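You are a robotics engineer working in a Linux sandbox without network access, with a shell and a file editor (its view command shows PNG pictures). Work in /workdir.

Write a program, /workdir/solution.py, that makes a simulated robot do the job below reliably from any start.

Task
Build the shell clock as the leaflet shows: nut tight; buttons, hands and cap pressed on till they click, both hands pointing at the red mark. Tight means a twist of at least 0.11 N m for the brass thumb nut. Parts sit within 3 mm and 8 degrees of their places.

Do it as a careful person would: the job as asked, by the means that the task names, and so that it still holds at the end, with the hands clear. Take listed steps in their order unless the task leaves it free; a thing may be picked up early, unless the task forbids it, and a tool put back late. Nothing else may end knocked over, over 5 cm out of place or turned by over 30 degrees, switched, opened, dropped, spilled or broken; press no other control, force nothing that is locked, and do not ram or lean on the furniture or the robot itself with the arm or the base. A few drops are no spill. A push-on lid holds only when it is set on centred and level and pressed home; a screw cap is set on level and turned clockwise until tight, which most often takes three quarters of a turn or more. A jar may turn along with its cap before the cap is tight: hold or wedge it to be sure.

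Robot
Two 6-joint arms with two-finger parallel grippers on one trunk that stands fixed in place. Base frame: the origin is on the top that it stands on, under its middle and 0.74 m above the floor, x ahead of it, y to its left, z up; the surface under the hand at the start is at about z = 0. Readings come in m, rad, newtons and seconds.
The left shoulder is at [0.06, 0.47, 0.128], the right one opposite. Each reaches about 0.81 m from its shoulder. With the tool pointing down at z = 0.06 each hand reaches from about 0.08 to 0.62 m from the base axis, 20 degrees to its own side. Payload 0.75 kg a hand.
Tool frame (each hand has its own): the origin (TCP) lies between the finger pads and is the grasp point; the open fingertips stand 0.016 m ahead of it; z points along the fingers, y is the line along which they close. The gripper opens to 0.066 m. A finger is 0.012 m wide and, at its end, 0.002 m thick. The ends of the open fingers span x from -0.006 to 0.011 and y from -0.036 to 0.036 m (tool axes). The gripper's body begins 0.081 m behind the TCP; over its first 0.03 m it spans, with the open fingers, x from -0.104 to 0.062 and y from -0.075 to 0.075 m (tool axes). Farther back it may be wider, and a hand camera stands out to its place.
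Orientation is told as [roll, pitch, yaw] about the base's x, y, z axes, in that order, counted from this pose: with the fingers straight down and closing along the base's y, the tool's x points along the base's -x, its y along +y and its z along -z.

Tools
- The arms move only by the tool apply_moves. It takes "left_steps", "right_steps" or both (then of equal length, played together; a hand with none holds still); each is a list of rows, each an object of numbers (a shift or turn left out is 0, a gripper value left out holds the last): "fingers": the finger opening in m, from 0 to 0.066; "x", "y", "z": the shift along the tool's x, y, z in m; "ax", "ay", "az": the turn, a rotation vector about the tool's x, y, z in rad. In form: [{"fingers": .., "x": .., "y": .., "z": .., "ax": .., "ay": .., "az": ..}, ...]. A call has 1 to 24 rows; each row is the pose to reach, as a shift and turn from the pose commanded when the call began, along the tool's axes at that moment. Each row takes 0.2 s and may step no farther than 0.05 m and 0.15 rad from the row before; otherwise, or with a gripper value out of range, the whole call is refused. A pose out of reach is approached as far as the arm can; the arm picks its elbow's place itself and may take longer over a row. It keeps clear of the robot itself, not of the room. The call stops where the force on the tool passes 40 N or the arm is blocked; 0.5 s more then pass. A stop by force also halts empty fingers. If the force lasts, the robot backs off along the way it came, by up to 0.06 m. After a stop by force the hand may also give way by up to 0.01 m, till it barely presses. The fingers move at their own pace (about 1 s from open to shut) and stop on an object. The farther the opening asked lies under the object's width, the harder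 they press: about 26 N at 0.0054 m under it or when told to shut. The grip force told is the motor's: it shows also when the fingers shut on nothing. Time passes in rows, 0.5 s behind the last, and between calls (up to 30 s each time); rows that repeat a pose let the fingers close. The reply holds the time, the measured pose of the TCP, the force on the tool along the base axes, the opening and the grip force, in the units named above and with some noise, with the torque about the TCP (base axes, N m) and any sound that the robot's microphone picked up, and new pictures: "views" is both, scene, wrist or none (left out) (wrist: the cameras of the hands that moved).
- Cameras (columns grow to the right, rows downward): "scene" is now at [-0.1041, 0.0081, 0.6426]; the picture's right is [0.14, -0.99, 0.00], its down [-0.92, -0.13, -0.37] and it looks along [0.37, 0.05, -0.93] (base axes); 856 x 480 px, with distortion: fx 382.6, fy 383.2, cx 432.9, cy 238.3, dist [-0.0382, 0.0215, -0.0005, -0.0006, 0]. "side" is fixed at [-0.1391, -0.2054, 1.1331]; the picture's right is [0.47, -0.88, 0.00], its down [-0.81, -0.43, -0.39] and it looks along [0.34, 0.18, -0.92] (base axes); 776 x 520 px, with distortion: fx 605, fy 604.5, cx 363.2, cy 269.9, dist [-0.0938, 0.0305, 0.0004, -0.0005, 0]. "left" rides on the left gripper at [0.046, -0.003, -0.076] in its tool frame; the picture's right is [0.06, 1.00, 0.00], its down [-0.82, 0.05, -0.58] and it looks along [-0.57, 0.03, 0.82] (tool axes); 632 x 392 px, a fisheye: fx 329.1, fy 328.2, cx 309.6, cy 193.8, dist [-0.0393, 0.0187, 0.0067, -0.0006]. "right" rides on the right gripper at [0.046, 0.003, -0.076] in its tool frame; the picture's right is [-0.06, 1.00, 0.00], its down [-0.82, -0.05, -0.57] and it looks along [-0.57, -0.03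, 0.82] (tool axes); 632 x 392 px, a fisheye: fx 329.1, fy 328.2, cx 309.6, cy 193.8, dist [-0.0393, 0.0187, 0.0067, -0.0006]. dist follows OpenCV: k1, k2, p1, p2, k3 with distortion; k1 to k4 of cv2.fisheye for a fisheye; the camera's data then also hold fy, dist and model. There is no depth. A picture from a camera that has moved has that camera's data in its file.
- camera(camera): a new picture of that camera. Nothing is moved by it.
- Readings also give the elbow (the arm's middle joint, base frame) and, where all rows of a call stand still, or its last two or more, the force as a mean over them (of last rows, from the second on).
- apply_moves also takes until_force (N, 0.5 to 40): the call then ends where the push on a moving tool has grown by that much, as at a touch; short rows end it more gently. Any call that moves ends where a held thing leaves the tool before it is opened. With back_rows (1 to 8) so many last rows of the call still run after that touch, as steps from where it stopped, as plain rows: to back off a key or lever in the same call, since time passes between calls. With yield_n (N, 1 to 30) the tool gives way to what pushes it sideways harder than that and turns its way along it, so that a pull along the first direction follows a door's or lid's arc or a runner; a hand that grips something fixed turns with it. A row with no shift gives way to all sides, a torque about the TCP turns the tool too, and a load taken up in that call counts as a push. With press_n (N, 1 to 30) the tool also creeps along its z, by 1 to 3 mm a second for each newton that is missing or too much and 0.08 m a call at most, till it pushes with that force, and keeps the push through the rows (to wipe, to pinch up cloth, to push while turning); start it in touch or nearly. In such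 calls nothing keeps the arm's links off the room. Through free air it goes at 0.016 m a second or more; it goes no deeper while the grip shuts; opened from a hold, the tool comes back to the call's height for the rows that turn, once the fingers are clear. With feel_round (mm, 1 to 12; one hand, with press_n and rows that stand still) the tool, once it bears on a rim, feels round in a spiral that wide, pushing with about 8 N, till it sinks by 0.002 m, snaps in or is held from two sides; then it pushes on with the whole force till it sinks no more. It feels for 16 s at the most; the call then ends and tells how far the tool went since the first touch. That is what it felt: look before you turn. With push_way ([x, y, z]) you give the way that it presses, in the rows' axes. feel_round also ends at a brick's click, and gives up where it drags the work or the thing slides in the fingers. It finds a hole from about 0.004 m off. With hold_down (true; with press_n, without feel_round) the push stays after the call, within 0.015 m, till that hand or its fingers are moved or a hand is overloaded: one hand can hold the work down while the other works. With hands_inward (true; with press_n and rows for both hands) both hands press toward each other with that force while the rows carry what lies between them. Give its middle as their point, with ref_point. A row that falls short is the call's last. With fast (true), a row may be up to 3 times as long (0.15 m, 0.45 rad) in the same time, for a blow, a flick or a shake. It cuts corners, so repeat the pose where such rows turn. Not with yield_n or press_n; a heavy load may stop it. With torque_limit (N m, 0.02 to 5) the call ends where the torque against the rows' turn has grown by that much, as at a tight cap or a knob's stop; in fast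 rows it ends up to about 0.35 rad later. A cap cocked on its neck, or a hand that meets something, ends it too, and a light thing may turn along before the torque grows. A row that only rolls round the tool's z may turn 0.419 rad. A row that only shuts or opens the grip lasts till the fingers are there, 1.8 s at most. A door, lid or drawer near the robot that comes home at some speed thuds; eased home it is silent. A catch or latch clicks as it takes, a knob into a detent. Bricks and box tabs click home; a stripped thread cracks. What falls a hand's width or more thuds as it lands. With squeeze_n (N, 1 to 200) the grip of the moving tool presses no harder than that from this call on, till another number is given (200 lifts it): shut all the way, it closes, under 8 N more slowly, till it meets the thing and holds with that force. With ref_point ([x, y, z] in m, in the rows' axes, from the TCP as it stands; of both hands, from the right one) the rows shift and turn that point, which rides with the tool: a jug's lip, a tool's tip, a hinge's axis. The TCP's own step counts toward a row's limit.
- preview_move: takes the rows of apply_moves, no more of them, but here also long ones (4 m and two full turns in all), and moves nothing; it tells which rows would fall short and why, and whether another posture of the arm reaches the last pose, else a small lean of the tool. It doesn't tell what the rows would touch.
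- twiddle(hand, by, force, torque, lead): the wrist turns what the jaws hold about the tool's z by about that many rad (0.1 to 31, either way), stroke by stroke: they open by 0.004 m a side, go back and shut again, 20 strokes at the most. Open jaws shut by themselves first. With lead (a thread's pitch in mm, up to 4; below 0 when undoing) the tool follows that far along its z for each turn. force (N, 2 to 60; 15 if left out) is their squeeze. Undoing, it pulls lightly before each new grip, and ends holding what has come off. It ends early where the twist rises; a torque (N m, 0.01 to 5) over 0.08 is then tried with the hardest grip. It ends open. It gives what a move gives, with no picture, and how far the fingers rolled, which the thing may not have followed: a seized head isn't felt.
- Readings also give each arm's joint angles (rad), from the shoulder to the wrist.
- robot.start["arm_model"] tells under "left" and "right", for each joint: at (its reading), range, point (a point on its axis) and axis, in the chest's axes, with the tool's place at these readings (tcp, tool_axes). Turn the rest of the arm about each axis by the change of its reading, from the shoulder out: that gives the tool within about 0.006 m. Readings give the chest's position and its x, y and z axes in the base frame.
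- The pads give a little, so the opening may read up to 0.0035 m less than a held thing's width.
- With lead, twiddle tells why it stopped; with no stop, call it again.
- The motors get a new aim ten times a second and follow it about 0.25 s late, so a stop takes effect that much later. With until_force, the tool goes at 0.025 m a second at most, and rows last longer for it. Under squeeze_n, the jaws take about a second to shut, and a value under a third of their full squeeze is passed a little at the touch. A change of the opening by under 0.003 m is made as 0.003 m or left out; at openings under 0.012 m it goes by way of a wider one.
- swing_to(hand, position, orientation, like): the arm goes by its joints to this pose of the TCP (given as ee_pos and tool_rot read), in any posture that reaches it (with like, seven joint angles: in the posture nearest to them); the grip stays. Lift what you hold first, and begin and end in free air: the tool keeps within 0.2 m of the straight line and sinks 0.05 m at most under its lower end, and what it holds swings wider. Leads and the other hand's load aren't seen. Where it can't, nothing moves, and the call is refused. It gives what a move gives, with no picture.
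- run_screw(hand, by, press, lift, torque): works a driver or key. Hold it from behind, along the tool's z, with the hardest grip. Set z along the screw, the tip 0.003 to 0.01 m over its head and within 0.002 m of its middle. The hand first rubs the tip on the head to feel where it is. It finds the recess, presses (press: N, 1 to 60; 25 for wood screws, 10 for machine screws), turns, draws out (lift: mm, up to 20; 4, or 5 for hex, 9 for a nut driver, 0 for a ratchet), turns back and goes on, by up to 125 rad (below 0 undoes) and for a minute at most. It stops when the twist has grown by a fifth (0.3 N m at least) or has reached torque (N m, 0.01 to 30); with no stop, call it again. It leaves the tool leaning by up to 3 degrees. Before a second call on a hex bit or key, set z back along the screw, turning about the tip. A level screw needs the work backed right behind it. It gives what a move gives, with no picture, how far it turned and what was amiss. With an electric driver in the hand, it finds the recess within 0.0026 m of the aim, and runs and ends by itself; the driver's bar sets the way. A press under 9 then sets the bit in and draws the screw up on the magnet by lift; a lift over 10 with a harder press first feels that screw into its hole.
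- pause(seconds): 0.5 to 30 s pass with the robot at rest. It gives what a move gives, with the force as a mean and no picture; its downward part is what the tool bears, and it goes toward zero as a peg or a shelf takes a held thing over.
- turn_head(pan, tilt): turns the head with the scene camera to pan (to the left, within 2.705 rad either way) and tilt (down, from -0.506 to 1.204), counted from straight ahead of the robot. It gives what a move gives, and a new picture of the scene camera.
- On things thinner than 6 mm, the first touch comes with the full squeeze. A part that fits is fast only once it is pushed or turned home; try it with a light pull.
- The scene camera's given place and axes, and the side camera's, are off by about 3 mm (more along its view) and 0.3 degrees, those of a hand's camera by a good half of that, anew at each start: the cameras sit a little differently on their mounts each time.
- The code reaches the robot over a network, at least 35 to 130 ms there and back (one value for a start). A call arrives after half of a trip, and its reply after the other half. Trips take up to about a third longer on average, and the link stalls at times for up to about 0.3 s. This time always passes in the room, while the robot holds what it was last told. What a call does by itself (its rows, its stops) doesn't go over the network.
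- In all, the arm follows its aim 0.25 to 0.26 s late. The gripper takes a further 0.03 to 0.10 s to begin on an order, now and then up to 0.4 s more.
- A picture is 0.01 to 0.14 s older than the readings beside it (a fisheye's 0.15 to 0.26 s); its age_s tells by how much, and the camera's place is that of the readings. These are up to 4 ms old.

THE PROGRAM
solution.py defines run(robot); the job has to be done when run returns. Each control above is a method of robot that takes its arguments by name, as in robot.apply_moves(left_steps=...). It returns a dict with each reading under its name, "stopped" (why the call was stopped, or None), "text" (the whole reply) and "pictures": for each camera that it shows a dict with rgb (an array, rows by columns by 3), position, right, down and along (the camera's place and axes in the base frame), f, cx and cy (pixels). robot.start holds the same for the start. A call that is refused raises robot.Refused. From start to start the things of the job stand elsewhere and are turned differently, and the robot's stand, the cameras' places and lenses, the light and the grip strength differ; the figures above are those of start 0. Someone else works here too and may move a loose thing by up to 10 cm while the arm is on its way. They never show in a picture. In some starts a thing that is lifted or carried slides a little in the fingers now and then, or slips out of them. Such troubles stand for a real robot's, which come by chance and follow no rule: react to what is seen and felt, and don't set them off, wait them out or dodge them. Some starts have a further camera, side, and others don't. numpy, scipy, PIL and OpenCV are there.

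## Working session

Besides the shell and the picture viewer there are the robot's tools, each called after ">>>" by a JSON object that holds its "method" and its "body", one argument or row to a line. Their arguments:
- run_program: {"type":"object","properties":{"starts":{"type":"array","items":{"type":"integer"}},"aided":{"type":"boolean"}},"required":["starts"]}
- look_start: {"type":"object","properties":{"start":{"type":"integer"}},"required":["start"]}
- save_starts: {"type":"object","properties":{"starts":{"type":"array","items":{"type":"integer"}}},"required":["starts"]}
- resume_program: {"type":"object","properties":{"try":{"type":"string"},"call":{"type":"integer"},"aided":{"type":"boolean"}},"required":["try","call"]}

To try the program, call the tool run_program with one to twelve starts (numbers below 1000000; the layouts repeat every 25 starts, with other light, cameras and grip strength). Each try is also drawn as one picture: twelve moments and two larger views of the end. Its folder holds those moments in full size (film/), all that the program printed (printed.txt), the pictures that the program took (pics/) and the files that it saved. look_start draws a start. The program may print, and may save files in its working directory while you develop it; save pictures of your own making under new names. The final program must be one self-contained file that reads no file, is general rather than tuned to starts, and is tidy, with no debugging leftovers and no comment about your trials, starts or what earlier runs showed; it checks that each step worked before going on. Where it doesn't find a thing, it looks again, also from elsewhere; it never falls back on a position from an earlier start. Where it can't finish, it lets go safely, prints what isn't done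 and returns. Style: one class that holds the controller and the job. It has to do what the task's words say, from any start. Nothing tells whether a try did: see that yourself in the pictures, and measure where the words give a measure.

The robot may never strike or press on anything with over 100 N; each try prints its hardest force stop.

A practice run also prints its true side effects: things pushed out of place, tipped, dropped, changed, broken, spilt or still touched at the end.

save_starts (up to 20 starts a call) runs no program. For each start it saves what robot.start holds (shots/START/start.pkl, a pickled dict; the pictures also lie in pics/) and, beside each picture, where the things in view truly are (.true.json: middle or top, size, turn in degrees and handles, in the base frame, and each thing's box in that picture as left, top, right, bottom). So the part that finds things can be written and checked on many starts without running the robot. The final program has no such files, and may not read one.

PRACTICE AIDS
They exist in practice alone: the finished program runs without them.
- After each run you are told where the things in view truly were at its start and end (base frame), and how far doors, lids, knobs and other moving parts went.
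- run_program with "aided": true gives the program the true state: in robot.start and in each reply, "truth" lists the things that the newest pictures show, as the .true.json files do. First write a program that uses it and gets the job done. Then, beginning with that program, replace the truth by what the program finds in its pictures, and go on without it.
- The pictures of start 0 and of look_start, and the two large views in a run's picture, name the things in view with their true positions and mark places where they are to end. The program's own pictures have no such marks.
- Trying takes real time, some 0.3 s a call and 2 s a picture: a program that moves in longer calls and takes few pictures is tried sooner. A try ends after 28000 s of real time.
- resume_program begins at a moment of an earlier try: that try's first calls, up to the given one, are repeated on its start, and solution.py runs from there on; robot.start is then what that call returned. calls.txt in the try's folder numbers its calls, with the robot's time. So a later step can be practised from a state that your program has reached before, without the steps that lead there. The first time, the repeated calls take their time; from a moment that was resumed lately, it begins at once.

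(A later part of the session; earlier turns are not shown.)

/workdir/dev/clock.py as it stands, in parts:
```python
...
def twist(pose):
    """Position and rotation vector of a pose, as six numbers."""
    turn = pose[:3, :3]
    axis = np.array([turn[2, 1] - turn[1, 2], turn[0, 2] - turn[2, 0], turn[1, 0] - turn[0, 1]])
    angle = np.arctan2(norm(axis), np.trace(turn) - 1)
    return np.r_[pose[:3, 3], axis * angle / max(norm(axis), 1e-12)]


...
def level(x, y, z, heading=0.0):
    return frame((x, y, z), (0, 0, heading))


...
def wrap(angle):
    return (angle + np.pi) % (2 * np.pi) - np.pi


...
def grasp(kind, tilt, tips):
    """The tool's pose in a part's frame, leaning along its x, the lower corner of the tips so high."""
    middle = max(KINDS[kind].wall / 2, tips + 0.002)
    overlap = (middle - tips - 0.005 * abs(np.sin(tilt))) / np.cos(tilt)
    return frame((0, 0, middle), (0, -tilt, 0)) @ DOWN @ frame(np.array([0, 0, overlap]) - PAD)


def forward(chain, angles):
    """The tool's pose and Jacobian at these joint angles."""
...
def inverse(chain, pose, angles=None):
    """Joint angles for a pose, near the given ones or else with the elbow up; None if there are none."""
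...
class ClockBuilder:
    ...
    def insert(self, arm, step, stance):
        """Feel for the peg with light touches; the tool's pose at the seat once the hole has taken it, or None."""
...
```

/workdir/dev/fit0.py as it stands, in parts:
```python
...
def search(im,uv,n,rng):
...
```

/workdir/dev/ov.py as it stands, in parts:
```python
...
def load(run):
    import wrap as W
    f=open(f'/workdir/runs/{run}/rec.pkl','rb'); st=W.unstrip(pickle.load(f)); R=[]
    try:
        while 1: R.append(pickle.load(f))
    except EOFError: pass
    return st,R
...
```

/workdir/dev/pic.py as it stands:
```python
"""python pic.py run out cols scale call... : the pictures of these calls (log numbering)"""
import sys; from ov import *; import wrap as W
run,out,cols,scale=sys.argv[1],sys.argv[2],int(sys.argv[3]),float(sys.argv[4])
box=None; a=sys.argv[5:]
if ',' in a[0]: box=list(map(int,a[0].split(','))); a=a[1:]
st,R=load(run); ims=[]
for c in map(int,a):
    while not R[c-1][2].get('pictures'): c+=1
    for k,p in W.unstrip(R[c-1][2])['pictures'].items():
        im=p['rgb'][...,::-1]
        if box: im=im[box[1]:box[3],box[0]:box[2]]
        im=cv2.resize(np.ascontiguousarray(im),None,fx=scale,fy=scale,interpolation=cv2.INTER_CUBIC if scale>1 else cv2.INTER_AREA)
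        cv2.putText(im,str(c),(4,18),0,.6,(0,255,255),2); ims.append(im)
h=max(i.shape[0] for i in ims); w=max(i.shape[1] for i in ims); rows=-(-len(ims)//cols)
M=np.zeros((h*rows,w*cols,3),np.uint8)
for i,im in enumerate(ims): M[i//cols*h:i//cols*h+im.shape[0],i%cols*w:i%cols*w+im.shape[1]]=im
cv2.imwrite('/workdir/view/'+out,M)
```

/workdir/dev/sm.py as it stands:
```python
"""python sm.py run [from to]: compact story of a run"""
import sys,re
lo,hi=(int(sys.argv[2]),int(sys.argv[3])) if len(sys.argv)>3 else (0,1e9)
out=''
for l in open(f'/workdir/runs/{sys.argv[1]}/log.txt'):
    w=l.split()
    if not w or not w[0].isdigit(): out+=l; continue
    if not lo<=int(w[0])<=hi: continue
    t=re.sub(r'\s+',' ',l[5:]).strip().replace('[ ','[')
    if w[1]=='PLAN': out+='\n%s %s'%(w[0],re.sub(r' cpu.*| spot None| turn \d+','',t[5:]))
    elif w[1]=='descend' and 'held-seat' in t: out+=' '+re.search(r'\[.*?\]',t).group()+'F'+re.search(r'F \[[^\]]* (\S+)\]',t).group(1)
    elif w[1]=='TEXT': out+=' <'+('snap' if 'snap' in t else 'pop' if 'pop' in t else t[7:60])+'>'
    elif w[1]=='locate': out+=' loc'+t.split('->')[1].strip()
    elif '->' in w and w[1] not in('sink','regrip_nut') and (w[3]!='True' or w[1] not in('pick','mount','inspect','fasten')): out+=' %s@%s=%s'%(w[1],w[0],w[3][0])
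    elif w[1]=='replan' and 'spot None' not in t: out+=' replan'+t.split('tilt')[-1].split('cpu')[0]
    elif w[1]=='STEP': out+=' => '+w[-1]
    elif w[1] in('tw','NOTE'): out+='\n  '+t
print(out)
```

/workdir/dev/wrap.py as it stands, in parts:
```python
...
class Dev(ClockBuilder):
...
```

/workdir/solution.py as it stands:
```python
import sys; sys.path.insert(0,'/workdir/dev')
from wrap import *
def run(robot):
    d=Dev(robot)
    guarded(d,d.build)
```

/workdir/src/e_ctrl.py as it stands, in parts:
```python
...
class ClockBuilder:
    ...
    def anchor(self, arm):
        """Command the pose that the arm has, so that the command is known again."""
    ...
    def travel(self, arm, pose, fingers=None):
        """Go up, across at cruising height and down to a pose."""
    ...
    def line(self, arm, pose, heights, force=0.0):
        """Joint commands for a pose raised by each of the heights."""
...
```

```bash
cd /workdir; for s in 39 49; do echo == $s; python dev/sm.py 019_start$s | grep -v "NOTE truth" | sed 's/insert@[0-9]*=p//g; s/ loc\[[^]]*\]/ loc/g' | cut -c1-330; done
```

```text
== 39

18 ('starfish', 12) t=32 left cost 2.0 at [326.8 158.3 12.0] turn -45 tilt 0 spot [220.0 0.0 12.0] replan 0 spot [220.0 0.0 12.0]  set_down@41=T => False
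43 ('starfish', 12) t=82 right cost 0.0 at [204.6 -2.0 12.0] tilt 0 [-0.1 0.3 5.7]F1.8  <snap> loc => True
74 ('scallop', 3) t=137 right cost 0.0 at [295.6 8.0 12.0] tilt 0 [0.7 0.5 5.7]F1.2  <snap> loc => True
104 ('scallop', 6) t=192 right cost 1.1 at [467.5 6.0 12.0] tilt 15 [0.5 -0.7 6.1]F3.1 [-0.5 0.4 7.1]F1.4  <snap> loc => True
140 ('scallop', 9) t=253 left cost 2.0 at [475.4 167.8 12.0] turn -30 tilt 0 spot [220.0 0.0 12.0] replan 0 spot [220.0 0.0 12.0]  set_down@160=T => False
162 ('scallop', 9) t=300 right cost 0.0 at [213.7 -0.0 12.0] tilt 0 [-0.1 -0.4 5.5]F2.3  <snap> loc => True
192 ('cockle', 1) t=354 right cost 1.5 at [402.6 9.9 12.0] tilt 5 [-0.1 -1.0 6.4]F2.5 [-0.5 -0.1 6.4]F1.2  <snap> loc => True
231 ('cockle', 5) t=427 right cost 0.9 at [219.1 125.6 12.0] tilt 15 [0.5 -0.6 6.6]F2.1  <snap> loc => True
264 ('cockle', 7) t=486 left cost 2.1 at [440.4 75.8 12.0] turn -59 tilt 0 spot [220.0 0.0 12.0] replan 0 spot [220.0 0.0 12.0]  set_down@283=T => False
285 ('cockle', 7) t=535 right cost 0.1 at [215.1 -0.0 12.0] tilt 0 [-0.4 0.1 6.3]F3.1  <snap> loc => True
317 ('cockle', 11) t=594 left cost 1.3 at [390.6 89.7 12.0] turn -45 tilt 20 [1.0 -1.1 5.6]F0.3  <snap> loc => True
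351 ('sea glass', 2) t=651 right cost 0.1 at [185.5 -45.9 12.0] tilt 0 pick@358=F => False
360 ('sea glass', 2) t=673 right cost 0.1 at [185.5 -45.9 12.0] tilt 0 [-0.8 0.2 7.3]F1.4  <snap> loc => True
390 ('sea glass', 4) t=729 right cost 0.9 at [313.2 87.8 12.0] tilt 15 [0.5 -0.3 7.8]F2.1  <snap> loc => True
420 ('sea glass', 8) t=777 left cost 3.2 at [197.4 205.6 12.0] turn -59 tilt 0 spot [320.0 0.0 12.0] replan 0 spot [320.0 0.0 12.0]  pick@427=F => False
429 ('sea glass', 8) t=813 left cost 3.2 at [197.4 205.6 12.0] turn -75 tilt 0 spot [320.0 0.0 12.0] replan 0 spot [320.0 0.0 12.0]  set_down@448=T => False
450 ('sea glass', 8) t=867 right cost 1.2 at [317.2 -0.0 12.0] tilt 0 [0.4 0.6 5.6]F2.6  <snap> loc => True
480 ('sea glass', 10) t=920 left cost 3.2 at [401.0 199.6 12.0] turn -45 tilt 20 [-0.8 0.5 10.4]F1.3  <snap> loc => True
517 ('washer', None) t=1000 right cost 0.0 at [247.2 -361.2 20.0] tilt 0
551 ('sand dollar', None) t=1057 right cost 0.0 at [349.7 -360.2 20.0] tilt 0
580 ('nut', None) t=1106 right cost 0.6 at [451.7 -360.4 12.0] tilt 0
723 ('hour hand', None) t=1422 right cost 4.8 at [169.0 -309.9 0.0] turn -5 tilt 0 spot [220.0 0.0 12.0] replan 0 spot [220.0 0.0 12.0]  set_down@744=T => False
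746 ('hour hand', None) t=1473 right cost 0.2 at [218.4 0.1 12.0] tilt 0 [0.9 0.3 9.8]F11.0 [-0.6 0.4 4.7]F1.4  <snap> loc => True
778 ('minute hand', None) t=1531 right cost 0.3 at [405.8 -445.4 12.0] tilt 0 [-0.3 -0.8 16.1]F3.0  <snap> loc turn_hand@822=N loc => True
825 ('cap', None) t=1612 right cost 0.2 at [318.8 -492.9 12.0] tilt 0 [-0.8 -0.3 6.7]F2.3  <snap> loc => True
== 49

18 ('starfish', 12) t=32 left cost 0.3 at [176.5 354.7 12.0] turn -45 tilt 0 [-0.1 0.4 7.3]F1.9  <snap> loc => True
49 ('scallop', 3) t=87 left cost 0.0 at [329.6 191.8 12.0] turn -45 tilt 0 [-0.2 -0.9 5.7]F3.5  <snap> loc => True
81 ('scallop', 6) t=143 left cost 0.1 at [201.7 211.8 12.0] turn -90 tilt 0 insert@97=N mount@97=F set_down@98=F set_down@106=T => False
108 ('scallop', 6) t=194 left cost 0.1 at [115.8 119.9 12.0] turn -75 tilt 0 insert@126=N mount@126=F set_down@127=F set_down@136=T => False
138 ('scallop', 6) t=250 left cost 0.1 at [115.8 117.9 12.0] turn -75 tilt 0 insert@160=N mount@162=F set_down@171=T => False
174 ('scallop', 6) t=327 right cost 0.0 at [121.8 -113.9 12.0] tilt 0 [-0.9 0.9 7.0]F7.4 [-0.1 -0.4 5.4]F2.5  <snap> loc => True
208 ('scallop', 9) t=389 left cost 1.4 at [423.5 357.7 12.0] turn -14 tilt 0 replan 0 spot [160.0 160.0 12.0]  set_down@228=T => False
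230 ('scallop', 9) t=439 left cost 1.4 at [157.8 159.8 12.0] turn -75 tilt 0 [0.8 0.0 3.9]F2.0  <snap> loc => True
266 ('cockle', 1) t=508 left cost 0.0 at [259.0 181.5 12.0] turn -59 tilt 0 [0.7 -0.2 6.6]F2.6  <snap> loc => True
298 ('cockle', 5) t=562 left cost 0.0 at [316.8 269.2 12.0] turn -45 tilt 0 [1.7 1.1 6.6]F4.8 [-0.5 0.6 5.2]F4.0  <snap> loc => True
332 ('cockle', 7) t=623 left cost 0.7 at [404.6 301.1 12.0] turn -30 tilt 5 [-0.1 -0.1 2.2]F1.5  <snap> loc => True
359 ('cockle', 11) t=681 left cost 0.0 at [83.5 289.2 12.0] turn -90 tilt 0 replan 0 spot [240.0 160.0 12.0]  set_down@379=T => False
381 ('cockle', 11) t=726 left cost 0.0 at [239.0 161.5 12.0] turn -59 tilt 0 [0.6 0.6 5.8]F2.8  <snap> loc => True
412 ('sea glass', 2) t=779 left cost 0.1 at [213.4 247.5 12.0] turn -59 tilt 0 [0.4 -0.3 5.6]F3.5  <snap> loc => True
443 ('sea glass', 4) t=835 left cost 0.0 at [293.2 313.4 12.0] turn -30 tilt 0 [0.5 0.1 6.2]F1.5  <snap> loc => True
474 ('sea glass', 8) t=892 left cost 2.2 at [89.6 205.6 12.0] turn -90 tilt 10 replanreplan ('sea glass', 8) t=901 None  <stopped in row 15 (left hand): the force on the tool > pick@481=F => False
484 ('sea glass', 8) t=925 left cost 2.3 at [89.6 205.6 12.0] turn -59 tilt 10 [-0.4 -0.0 6.8]F-0.5  <snap> loc => True
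518 ('sea glass', 10) t=987 left cost 2.1 at [117.6 359.3 12.0] turn -59 tilt 30 <left hand out of reach, approached as far as the arm > inspect@520=F => False
522 ('sea glass', 10) t=997 left cost 2.3 at [117.6 359.3 12.0] turn -90 tilt 30 <left hand out of reach, approached as far as the arm > inspect@524=F => False
526 ('sea glass', 10) t=1007 left cost 3.1 at [117.6 359.3 12.0] turn -30 tilt 30 <left hand out of reach, approached as far as the arm > inspect@528=F => False
530 ('sea glass', 10) t=1018 left cost 4.1 at [117.6 359.3 12.0] turn -59 tilt 30 <left hand out of reach, approached as far as the arm > inspect@533=F => False
535 ('sea glass', 10) t=1031 left cost 4.3 at [117.6 359.3 12.0] turn -90 tilt 30 <left hand out of reach, approached as far as the arm > inspect@537=F => False
539 ('sea glass', 10) t=1045 left cost 5.1 at [117.6 359.3 12.0] turn -30 tilt 30 <left hand out of reach, approached as far as the arm > inspect@541=F => False
543 ('sea glass', 10) t=1055 left cost 6.1 at [117.6 359.3 12.0] turn -59 tilt 30 <left hand out of reach, approached as far as the arm > inspect@545=F => False
547 ('sea glass', 10) t=1068 left cost 6.3 at [117.6 359.3 12.0] turn -90 tilt 30 <left hand out of reach, approached as far as the arm > inspect@549=F => False
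551 ('sea glass', 10) t=1081 left cost 7.1 at [117.6 359.3 12.0] turn -30 tilt 30 <left hand out of reach, approached as far as the arm > inspect@553=F => False
555 ('sea glass', 10) t=1092 left cost 8.1 at [117.6 359.3 12.0] turn -59 tilt 30 <left hand out of reach, approached as far as the arm > inspect@559=F => False
```

```bash
cd /workdir; grep -h "TEXT" runs/019_start25/log.txt runs/019_start49/log.txt | grep -v snap | cut -c1-420 | head -14; awk '$1>=470 && $1<=485' runs/019_start32/log.txt | cut -c1-170;  awk '$1>=474 && $1<=484' runs/019_start49/log.txt | cut -c1-270
```

```text
 360 TEXT ["left hand out of reach, approached as far as the arm can: row 15 (row 15: the arm would meet the robot's body; short by 0.009 m and 0.0 rad)"]
 364 TEXT ["left hand out of reach, approached as far as the arm can: row 12 (row 12: the arm would meet the robot's body; short by 0.031 m and 0.017 rad)"]
 368 TEXT ["left hand out of reach, approached as far as the arm can: row 15 (row 15: the arm would meet the robot's body; short by 0.016 m and 0.0 rad)"]
 372 TEXT ["left hand out of reach, approached as far as the arm can: row 17 (row 17: the arm would meet the robot's body; short by 0.01 m and 0.0 rad)"]
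 376 TEXT ["left hand out of reach, approached as far as the arm can: row 12 (row 12: the arm would meet the robot's body; short by 0.033 m and 0.017 rad)"]
 380 TEXT ["left hand out of reach, approached as far as the arm can: row 15 (row 15: the arm would meet the robot's body; short by 0.017 m and 0.0 rad)"]
 384 TEXT ["left hand out of reach, approached as far as the arm can: row 17 (row 17: the arm would meet the robot's body; short by 0.009 m and 0.0 rad)"]
 388 TEXT ["left hand out of reach, approached as far as the arm can: row 12 (row 12: the arm would meet the robot's body; short by 0.033 m and 0.017 rad)"]
 392 TEXT ["left hand out of reach, approached as far as the arm can: row 15 (row 15: the arm would meet the robot's body; short by 0.031 m and 0.017 rad)"]
 396 TEXT ["left hand out of reach, approached as far as the arm can: row 17 (row 17: the arm would meet the robot's body; short by 0.011 m and 0.0 rad)"]
 481 TEXT ['stopped in row 15 (left hand): the force on the tool passed its limit at 46 N (the readings are from after the stop); the commanded pose is now the measured one']
 519 TEXT ["left hand out of reach, approached as far as the arm can: row 15 (row 15: the arm would meet the robot's body; short by 0.015 m and 0.0 rad)"]
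 523 TEXT ["left hand out of reach, approached as far as the arm can: row 15 (row 15: the arm would meet the robot's body; short by 0.026 m and 0.0 rad)"]
 527 TEXT ["left hand out of reach, approached as far as the arm can: row 9 (row 9: the arm would meet the robot's body; short by 0.033 m and 0.0 rad)"]
 470 survey True face [295.6   0.3   8.3] san:0.3 sea:1.1 was:0.4 nut:1.1 hou:1.9 min:1.4 cap:0.6 ?:inf ?:inf
 470 PLAN ('sea glass', 10) t=918 left cost 2.3 at [145.5 355.3  12.0] turn -59 tilt 20 spot None cpu 2.8
 472 align x1 True [ 0.0  1.1 -2.0] lag [-3.6  4.9 16.0  2.8 -4.6 -1.6]
 473 fit 119 sight_thing 0.54 n56 [-0.6  0.5 -6.1  1.1 12.2 -0.0]
 473 inspect -> False
 473 STEP ('sea glass', 10) False
 475 survey True face [295.6   0.3   8.3] san:0.4 sea:2.3 was:0.4 nut:1.1 hou:1.9 min:1.4 cap:0.6 ?:inf ?:inf
 475 PLAN ('sea glass', 10) t=932 left cost 2.3 at [145.5 355.3  12.0] turn -30 tilt 20 spot None cpu 3.2
 477 align x1 True [-0.4  0.7 -2.4] lag [-3.6  4.9 16.0  2.8 -4.6 -1.6]
 478 fit 120 sight_thing 0.53 n56 [-1.7 -1.3 -6.6  7.3  0.5 -0.0]
 478 inspect -> False
 478 STEP ('sea glass', 10) False
 480 survey True face [295.6   0.3   8.3] san:0.3 sea:3.1 was:0.4 nut:1.0 hou:2.0 min:1.4 cap:0.7 ?:inf ?:inf
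 480 PLAN ('sea glass', 10) t=945 left cost 3.2 at [145.5 355.3  12.0] turn -90 tilt 30 spot None cpu 9.5
 482 align x1 True [-0.4  2.1 -2.9] lag [-3.6  4.9 16.0  2.8 -4.6 -1.6]
 483 fit 121 sight_thing 0.52 n56 [-1.2  1.1 -6.0 -2.0 -4.2 -0.0]
 483 inspect -> False
 483 STEP ('sea glass', 10) False
 485 survey True face [295.6   0.3   8.3] san:0.5 was:0.4 nut:1.1 hou:1.9 min:1.4 cap:0.6 ?:inf ?:inf ?:inf
 485 PLAN ('sea glass', 10) t=967 None cpu 0.0
 474 survey True face [ 226.4   -0.6 2851.8] san:0.2 sea:1.4 sea:1.5 was:0.3 nut:1.2 hou:1.6 min:1.3 cap:1.0 ?:inf ?:inf
 474 PLAN ('sea glass', 8) t=892 left cost 2.2 at [ 89.6 205.6  12.0] turn -90 tilt 10 spot None cpu 0.2
 476 align x1 True [-0.8 -1.0 -0.6] lag [-1.0 13.9  9.5  1.8 -2.0 -3.7]
 477 fit 126 sight_thing 0.72 n79 [   4.3   -6.9   -9.4   98.0 -135.6   -4.0]
 477 inspect -> True
 477 replan ('sea glass', 8) t=901 None cpu 7.5
 479 align x1 True [-0.3  0.3 -2.1] lag [-1.0 13.9  9.5  1.8 -2.0 -3.7]
 480 fit 127 sight_thing 0.85 n80 [ -0.7  -3.9  -3.1 -28.2   1.4  -0.2]
 481 TEXT ['stopped in row 15 (left hand): the force on the tool passed its limit at 46 N (the readings are from after the stop); the commanded pose is now the measured one']
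 481 align x1 False [-0.7  0.7  7.7] lag [-1.0 13.9  9.5  1.8 -2.0 -3.7]
 481 pick -> False
 481 STEP ('sea glass', 8) False
 484 survey True face [ 226.4   -0.6 2851.8] san:0.1 sea:1.4 sea:1.5 was:0.3 nut:1.2 hou:1.6 min:1.3 cap:1.1 ?:inf ?:inf
 484 PLAN ('sea glass', 8) t=925 left cost 2.3 at [ 89.6 205.6  12.0] turn -59 tilt 10 spot None cpu 0.2
```

View /workdir/runs/019_start39/film.png

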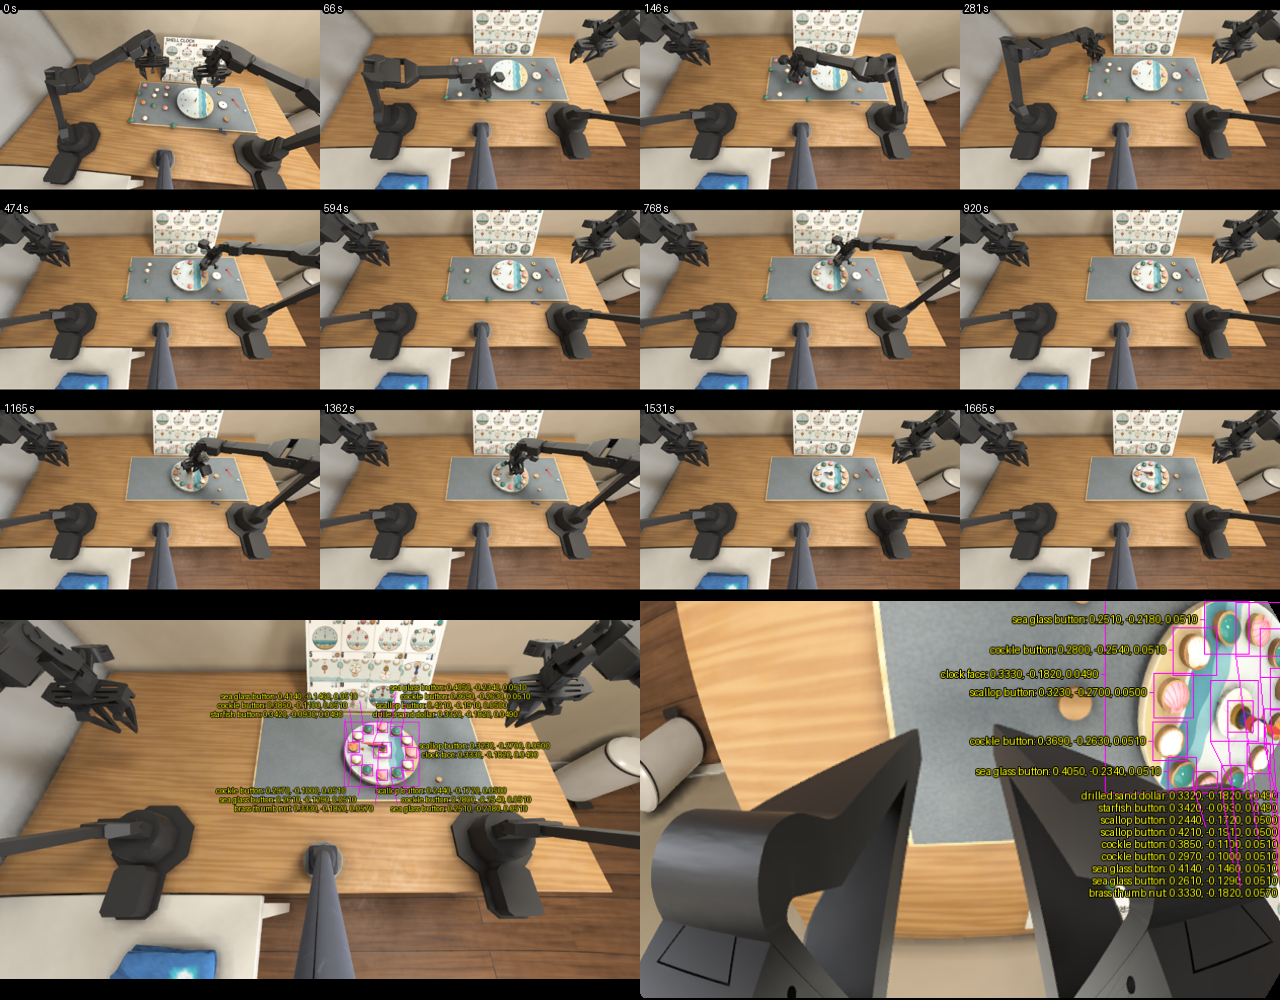

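```bash
cd /workdir; grep -ln preview dev/*.py runs/*/solution.py 2>/dev/null | head; ls dev | tr '\n' ' '; ls runs/017* ; cd dev; python - <<'E'
import json,glob,numpy as np
rows=[]
for s in range(25):
    f=glob.glob(f'/workdir/shots/{s}/pics/*scene.true.json')
    t=json.load(open(f[0])); t=t if isinstance(t,list) else t.get('things',t)
    out=[]
    for x in t:
        c=np.array(x.get('centre',x.get('middle',[9,9,9])))[:2]
        for sh in ((0.06,0.47),(0.06,-0.47)):
            d=np.linalg.norm(c-sh)
            if d<0.185: out.append('%s %.3f'%(x['name'][:8],d))
    print(s,out)
E
```

```text
runs/006_start2/solution.py
runs/017_start11/solution.py
__pycache__ a1.py base.py build.py c1.py c2.py c3.py c4.py cam.py clock.py e1.py e2.py ed.py f1.py f2.py f3.py f4.py f5.py fit0.py h2.py k1.py kin.py ld.py m1.py m2.py m3.py m4.py m5.py m6.py ov.py p1.py p2.py p3.py p4.py pic.py r1.py raw.py s1.py sm.py t1.pkl t1.py t2.py t3.py v1.py v2.py v3.py wrap.py calls.txt
film
film.png
log.txt
ov
pics
prev.pkl
printed.txt
rec.pkl
snap
solution.py
0 ['sea glas 0.120']
1 ['sea glas 0.150']
2 ['sea glas 0.140']
3 []
4 []
5 []
6 []
7 ['sea glas 0.142']
8 ['sea glas 0.173']
9 []
10 []
11 ['starfish 0.171', 'cockle b 0.171', 'sea glas 0.161']
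12 ['sea glas 0.168']
13 []
14 []
15 ['sea glas 0.139']
16 []
17 ['sea glas 0.156']
18 []
19 []
20 []
21 []
22 []
23 ['sea glas 0.153']
24 ['starfish 0.163', 'cockle b 0.180', 'sea glas 0.122']
```

```bash
cd /workdir/dev; python pic.py 019_start32 ../view/a.png 2 1.0 473 483; python pic.py 019_start49 ../view/c.png 2 1.0 477 480; python - <<'E'
import cv2,numpy as np
ims=[cv2.resize(cv2.imread(f'/workdir/runs/019_start{s}/ov/{n:04d}_sight_thing.jpg'),(316,316)) for s,n in ((32,119),(32,121),(49,126),(49,127))]
cv2.imwrite('/workdir/view/b.png',np.vstack([cv2.imread('/workdir/view/a.png'),cv2.imread('/workdir/view/c.png'),np.hstack(ims)]))
E
```

```text
(no output)
```

View /workdir/view/b.png

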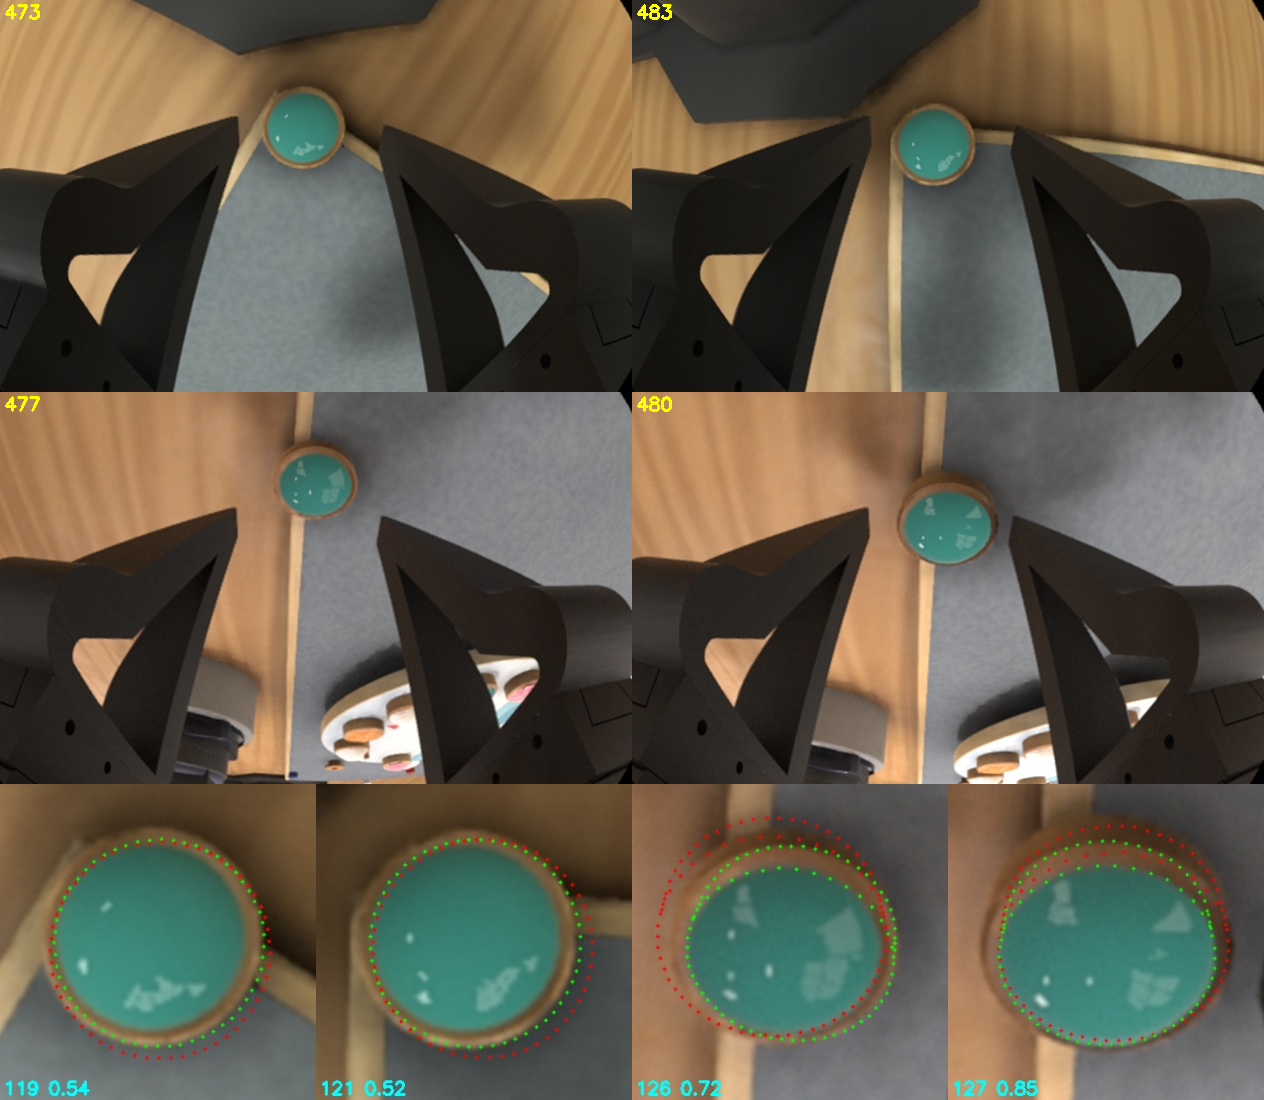

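```bash
cd /workdir; cat runs/017_start11/solution.py; python - <<'E'
import pickle
d=pickle.load(open('/workdir/runs/017_start11/prev.pkl','rb'))
print(type(d),len(d)); 
for x in list(d.items() if isinstance(d,dict) else d)[:3]: print(str(x)[:600])
E
```

```text
import sys; sys.path.insert(0,'/workdir/dev')
from wrap import *
def run(robot):
    d=Dev(robot); arm=d.arms[0]; d.anchor(arm); d.park(arm); out=[]
    here=forward(arm,arm.aim)[0]
    def ok(pose):
        a=inverse(arm,pose)
        if a is None or np.any(a<arm.limits[0]+.03) or np.any(a>arm.limits[1]-.03): return 'L'
        way=[forward(arm,x)[0] for x in np.linspace(arm.aim,inverse(arm,raised(pose,.08),a) if inverse(arm,raised(pose,.08),a) is not None else a,4)[1:]]+[pose]
        rows=[dict(zip(('x','y','z','ax','ay','az'),map(float,twist(inv(here)@p)))) for p in way]
        t=robot.preview_move(left_steps=rows)['text']; out.append((pose,a,t))
        return '#' if 'row 4' in t and 'body' in t else '?' if 'short' in t.replace('none would fall short','') and 'row' in t else '.'
    for bearing,tilt in ((-.7,0),(-.7,.35)):
        for r in (.12,.14,.16,.18,.2,.22):
            d.pr(bearing,tilt,r,''.join(ok(level(*(arm.shoulder[:2]+r*np.array([np.cos(bearing),np.sin(bearing)])),.012,bearing+np.radians(t))@grasp('cockle',tilt,.0025)) for t in range(-150,151,30)))
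    for x,y in ((0,.1),(0,.14),(.04,.08),(.04,.12),(.08,.04),(.08,.08),(.1,0),(.14,0)):
        b=heading_of(np.array([x,y])-arm.shoulder[:2])
        d.pr(x,y,''.join(ok(level(x,y,0,b+np.radians(t))@grasp('cockle',0,.0025)) for t in range(-150,151,30)))
    pickle.dump(out,open('prev.pkl','wb')); print(out[0][2][:400]); print(out[60][2][:400])
<class 'list'> 220
(array([[ 0.98448161, -0.17548779,  0.        ,  0.14843227],
       [-0.17548779, -0.98448161,  0.        ,  0.39327299],
       [ 0.        ,  0.        , -1.        ,  0.0305    ],
       [ 0.        ,  0.        ,  0.        ,  1.        ]]), array([ 7.13683953e-01, -6.17673773e-01,  2.81866442e+00, -3.98822351e-04,
        9.39832799e-01, -2.60474860e+00]), 'left hand would fall short: row 3, 4 (row 3: joint 6 at its end (1 is at the shoulder); short by 0.008 m and 0.576 rad; no clear posture reaches the last pose from here)')
(array([[ 0.94032998,  0.34026392,  0.        ,  0.14857797],
       [ 0.34026392, -0.94032998,  0.        ,  0.39157101],
       [ 0.        ,  0.        , -1.        ,  0.0305    ],
       [ 0.        ,  0.        ,  0.        ,  1.        ]]), array([ 7.23663195e-01, -6.11126004e-01,  2.81547783e+00, -7.62229629e-04,
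        9.36776536e-01, -2.07095403e+00]), "left hand would fall short: row 4 (row 4: the arm would meet the robot's body; short by 0.072 m and 0.0 rad; no clear posture reaches the last pose from here)")
(array([[ 0.64421769,  0.76484219,  0.        ,  0.14955514],
       [ 0.76484219, -0.64421769,  0.        ,  0.3901699 ],
       [ 0.        ,  0.        , -1.        ,  0.0305    ],
       [ 0.        ,  0.        ,  0.        ,  1.        ]]), array([ 7.26933586e-01, -6.02408179e-01,  2.81117075e+00, -8.84909997e-04,
        9.32771335e-01, -1.54400881e+00]), "left hand would fall short: row 4 (row 4: the arm would meet the robot's body; short by 0.07 m and 0.0 rad; no clear posture reaches the last pose from here)")
```

```bash
cd /workdir; cat > solution.py <<'E'
import sys; sys.path.insert(0,'/workdir/dev')
from wrap import *
START=int(os.getcwd().split('start')[-1])
def run(robot):
    d=Dev(robot); arm=d.arms[0]; d.anchor(arm); out=[]
    rng=np.random.default_rng(START)
    def at(r,b,z,turn,tilt): return level(*(arm.shoulder[:2]+r*np.array([np.cos(b),np.sin(b)])),z,b+turn)@grasp('cockle',tilt,.0025)
    d.travel(arm,at(.26,-1.1,.1,0,0),0.044)
    here=forward(arm,arm.aim)[0]
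    while len(out)<450:
        r,b,z=rng.uniform(.1,.19),rng.uniform(-1.6,-.6),rng.choice([0.0,.012,.047,.08])
        turn,tilt=rng.uniform(-1.6,1.6),np.radians(rng.uniform(-60,15))
        if rng.random()<.25: turn+=np.pi; tilt=-tilt
        pose=at(r,b,z,turn,tilt); a=inverse(arm,pose); a0=inverse(arm,at(r+.1,b,z+.03,turn,tilt))
        if a is None or a0 is None or np.any(a<arm.limits[0]+.03) or np.any(a>arm.limits[1]-.03): continue
        way=[forward(arm,x)[0] for x in np.linspace(arm.aim,a0,4)[1:]]+[pose]
        rows=[dict(zip(('x','y','z','ax','ay','az'),map(float,twist(inv(here)@p)))) for p in way]
        t=robot.preview_move(left_steps=rows)['text']; out.append((pose,a,t,(r,b,z,turn,tilt)))
    pickle.dump(out,open('prev.pkl','wb')); print(arm.limits)
E
cd dev; cat ov.py; cat pic.py
```

```text
"""overlay helpers for development"""
from clock import *
import pickle,sys,json
sys.path.insert(0,'/workdir'); from montage import montage
np.set_printoptions(precision=4,suppress=True,linewidth=200)
def draw(view,outline,pose,col=(0,255,0),im=None,S=3):
    if im is None:
        im=cv2.resize(np.ascontiguousarray(view.rgb[...,::-1]),None,fx=S,fy=S,interpolation=cv2.INTER_CUBIC)
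    px,n,_=sight_lines(view,outline,pose)
    for p in px: cv2.circle(im,(int((p[0]+.5)*S),int((p[1]+.5)*S)),1,col,-1)
    return im,px
def crop(im,px,S=3,m=25,size=400):
    c=(px.min(0)+px.max(0))/2; r=np.ptp(px,axis=0).max()/2+m
    M=np.array([[size/(2*r*S),0,-(c[0]-r)*size/(2*r)],[0,size/(2*r*S),-(c[1]-r)*size/(2*r)]])
    return cv2.warpAffine(im,M,(size,size),flags=cv2.INTER_AREA)
def rect(view,pose,z,half,step=0.0001,centre=(0,0)):
    x,y=np.meshgrid(np.arange(-half[0],half[0],step)+centre[0],np.arange(half[1],-half[1],-step)+centre[1])
    px=project(view.lens,apply(pose,np.dstack([x,y,0*x+z])))
    return cv2.remap(np.ascontiguousarray(view.rgb[...,::-1]),np.float32(px),None,cv2.INTER_CUBIC)
def load(run):
    import wrap as W
    f=open(f'/workdir/runs/{run}/rec.pkl','rb'); st=W.unstrip(pickle.load(f)); R=[]
    try:
        while 1: R.append(pickle.load(f))
    except EOFError: pass
    return st,R
def views(run,calls):
    """views at these call numbers (1-based), with the filter state that the log shows last before them"""
    import wrap as W,re
    st,R=load(run); c=ClockBuilder(SimpleNamespace(start=st)); out={}
    offs=[(int(l.split()[0]),np.array(re.findall(r'-?\d+\.\d',l)[:9],float)/1000) for l in open(f'/workdir/runs/{run}/log.txt') if '  off ' in l]
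    for i,(ct,k,o) in enumerate(R,1):
        c.readings.update(o)
        if ct=='camera' and k['camera']!='scene':
            arm=c.arms[k['camera']=='right']
            for n,v in offs:
                if n==i: c.state[arm.offsets]=v[:6]; c.state[12:]=v[6:]
            if not arm.calibrated or i in calls:
                p=W.unstrip(o)['pictures'][arm.name]
                if not arm.calibrated: c.calibrate_mount(arm,p)
                if i in calls:
                    out[i]=make_view(p,c.tool(arm)@arm.mount,finger_mask(p,arm.mount,c.opening(arm))); out[i].mount=arm.mount; out[i].face=c.face()
    return out
"""python pic.py run out cols scale call... : the pictures of these calls (log numbering)"""
import sys; from ov import *; import wrap as W
run,out,cols,scale=sys.argv[1],sys.argv[2],int(sys.argv[3]),float(sys.argv[4])
box=None; a=sys.argv[5:]
if ',' in a[0]: box=list(map(int,a[0].split(','))); a=a[1:]
st,R=load(run); ims=[]
for c in map(int,a):
    while not R[c-1][2].get('pictures'): c+=1
    for k,p in W.unstrip(R[c-1][2])['pictures'].items():
        im=p['rgb'][...,::-1]
        if box: im=im[box[1]:box[3],box[0]:box[2]]
        im=cv2.resize(np.ascontiguousarray(im),None,fx=scale,fy=scale,interpolation=cv2.INTER_CUBIC if scale>1 else cv2.INTER_AREA)
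        cv2.putText(im,str(c),(4,18),0,.6,(0,255,255),2); ims.append(im)
h=max(i.shape[0] for i in ims); w=max(i.shape[1] for i in ims); rows=-(-len(ims)//cols)
M=np.zeros((h*rows,w*cols,3),np.uint8)
for i,im in enumerate(ims): M[i//cols*h:i//cols*h+im.shape[0],i%cols*w:i%cols*w+im.shape[1]]=im
cv2.imwrite('/workdir/view/'+out,M)
```

>>> {"method": "run_program", "body": {
  "starts": [25,49]
}}

```text
start 25: the program ran to its end; ended at 29 s after 452 calls; force stops 0; side effects: none; picture: runs/020_start25/film.png
truly, at the start (base frame, m): clock face middle [0.182, 0.026, 0.049], turned 0.0 degrees; cork washer middle [0.146, -0.206, 0.022], turned 90.0 degrees; drilled sand dollar middle [0.246, -0.206, 0.024], turned 90.0 degrees; starfish button middle [0.195, 0.343, 0.019], turned -175.0 degrees; scallop button middle [0.349, 0.351, 0.02], turned -116.0 degrees; scallop button middle [0.206, 0.174, 0.02], turned -90.0 degrees; scallop button middle [0.361, 0.174, 0.02], turned -90.0 degrees; cockle button middle [0.286, 0.174, 0.021], turned -90.0 degrees; cockle button middle [0.041, 0.238, 0.009], turned 135.0 degrees; cockle button middle [0.265, 0.3, 0.021], turned 21.0 degrees; cockle button middle [0.342, 0.247, 0.021], turned 27.0 degrees; sea glass button middle [0.031, 0.174, 0.009], turned 125.0 degrees; sea glass button middle [0.276, 0.359, 0.021], turned -16.0 degrees; sea glass button middle [0.206, 0.244, 0.021], turned -90.0 degrees; sea glass button middle [0.092, 0.354, 0.021], turned 146.0 degrees; brass thumb nut middle [0.327, -0.158, 0.016], turned 25.0 degrees
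truly, at the end (base frame, m): clock face middle [0.182, 0.026, 0.049], turned 0.0 degrees; cork washer middle [0.146, -0.206, 0.022], turned 90.0 degrees; drilled sand dollar middle [0.246, -0.206, 0.024], turned 90.0 degrees; starfish button middle [0.195, 0.343, 0.019], turned -175.0 degrees; scallop button middle [0.349, 0.351, 0.02], turned -116.0 degrees; scallop button middle [0.206, 0.174, 0.02], turned -90.0 degrees; scallop button middle [0.361, 0.174, 0.02], turned -90.0 degrees; cockle button middle [0.286, 0.174, 0.021], turned -90.0 degrees; cockle button middle [0.041, 0.238, 0.009], turned 135.0 degrees; cockle button middle [0.265, 0.3, 0.021], turned 21.0 degrees; cockle button middle [0.342, 0.247, 0.021], turned 27.0 degrees; sea glass button middle [0.031, 0.174, 0.009], turned 125.0 degrees; sea glass button middle [0.276, 0.359, 0.021], turned -16.0 degrees; sea glass button middle [0.206, 0.244, 0.021], turned -90.0 degrees; sea glass button middle [0.092, 0.354, 0.021], turned 146.0 degrees; brass thumb nut middle [0.327, -0.158, 0.016], turned 25.0 degrees
[[-3.1 -1.8  0.0 -3.1 -1.8 -3.1]
 [ 3.1  1.2  3.1  3.1  2.2  3.1]]

start 49: the program ran to its end; ended at 33 s after 452 calls; force stops 0; side effects: none; picture: runs/020_start49/film.png
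truly, at the start (base frame, m): clock face middle [0.222, -0.001, 0.049], turned 76.0 degrees; cork washer middle [0.146, -0.206, 0.022], turned 90.0 degrees; drilled sand dollar middle [0.246, -0.206, 0.024], turned 90.0 degrees; starfish button middle [0.172, 0.351, 0.019], turned 37.0 degrees; scallop button middle [0.415, 0.358, 0.02], turned 72.0 degrees; scallop button middle [0.201, 0.212, 0.02], turned 4.0 degrees; scallop button middle [0.327, 0.191, 0.02], turned -149.0 degrees; cockle button middle [0.252, 0.185, 0.021], turned -168.0 degrees; cockle button middle [0.079, 0.291, 0.021], turned 95.0 degrees; cockle button middle [0.31, 0.272, 0.021], turned -29.0 degrees; cockle button middle [0.398, 0.305, 0.021], turned -173.0 degrees; sea glass button middle [0.085, 0.207, 0.021], turned -131.0 degrees; sea glass button middle [0.286, 0.314, 0.021], turned -90.0 degrees; sea glass button middle [0.206, 0.244, 0.021], turned -90.0 degrees; sea glass button middle [0.112, 0.36, 0.021], turned -70.0 degrees; brass thumb nut middle [0.334, -0.223, 0.016], turned 92.0 degrees
truly, at the end (base frame, m): clock face middle [0.222, -0.001, 0.049], turned 76.0 degrees; cork washer middle [0.146, -0.206, 0.022], turned 90.0 degrees; drilled sand dollar middle [0.246, -0.206, 0.024], turned 90.0 degrees; starfish button middle [0.172, 0.351, 0.019], turned 37.0 degrees; scallop button middle [0.415, 0.358, 0.02], turned 72.0 degrees; scallop button middle [0.201, 0.212, 0.02], turned 4.0 degrees; scallop button middle [0.327, 0.191, 0.02], turned -149.0 degrees; cockle button middle [0.252, 0.185, 0.021], turned -168.0 degrees; cockle button middle [0.079, 0.291, 0.021], turned 95.0 degrees; cockle button middle [0.31, 0.272, 0.021], turned -29.0 degrees; cockle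 button middle [0.398, 0.305, 0.021], turned -173.0 degrees; sea glass button middle [0.085, 0.207, 0.021], turned -131.0 degrees; sea glass button middle [0.286, 0.314, 0.021], turned -90.0 degrees; sea glass button middle [0.206, 0.244, 0.021], turned -90.0 degrees; sea glass button middle [0.112, 0.36, 0.021], turned -70.0 degrees; brass thumb nut middle [0.334, -0.223, 0.016], turned 92.0 degrees
[[-3.1 -1.8  0.0 -3.1 -1.8 -3.1]
 [ 3.1  1.2  3.1  3.1  2.2  3.1]]
```

```bash
cd /workdir/dev; cat > q1.py <<'E'
from ov import *
import re,collections,cv2
D=pickle.load(open('../runs/020_start25/prev.pkl','rb'))+pickle.load(open('../runs/020_start49/prev.pkl','rb'))
print(collections.Counter(re.sub(r'[\d.]+ (m|rad)','X',t)[:150] for _,_,t,_ in D).most_common(8))
good=[(p,a,'short' in t and 'row 4' in t and 'body' in t,q) for p,a,t,q in D if not re.search(r'short: row [123]',t) and ('body' in t or 'short by' not in t)]
pickle.dump(good,open('q1.pkl','wb'))
print(len(good),sum(g[2] for g in good))
Q=np.array([g[3] for g in good]); bad=np.array([g[2] for g in good])
im=np.full((760,1200,3),255,np.uint8)
for (r,b,z,turn,tilt),x in zip(Q,bad):
    flip=turn>np.pi/2+.03; t=np.degrees(-tilt if flip else tilt); tt=abs(wrap(turn-np.pi*flip))
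    col=int(min(tt/.54,2)); row=int(z>0.02)
    c=(int(col*400+(r-.1)/.09*380+10),int(row*380+(15-t)/75*360+10))
    cv2.circle(im,c,4,(0,0,255) if x else (0,160,0),1 if flip else -1)
for k in range(1,3): cv2.line(im,(400*k,0),(400*k,760),0)
cv2.line(im,(0,380),(1200,380),0); cv2.imwrite('../view/a.png',im)
E
python q1.py
```

```text
[('every row is in reach', 529), ("left hand would fall short: row 4 (row 4: the arm would meet the robot's body; short by X and X; no clear posture reaches the last pose from here)", 220), ("left hand would fall short: row 4 (row 4: the arm would meet the robot's body; short by X and X; no clear posture reaches the last pose from here; it ", 138), ('left hand would fall short: row 3, 4 (row 3: joint 6 at its end (1 is at the shoulder); short by X and X; another posture of the arm reaches the last ', 10), ('left hand would fall short: row 3, 4 (row 3: joint 6 at its end (1 is at the shoulder); short by X and X; no clear posture reaches the last pose from ', 3)]
887 358
```

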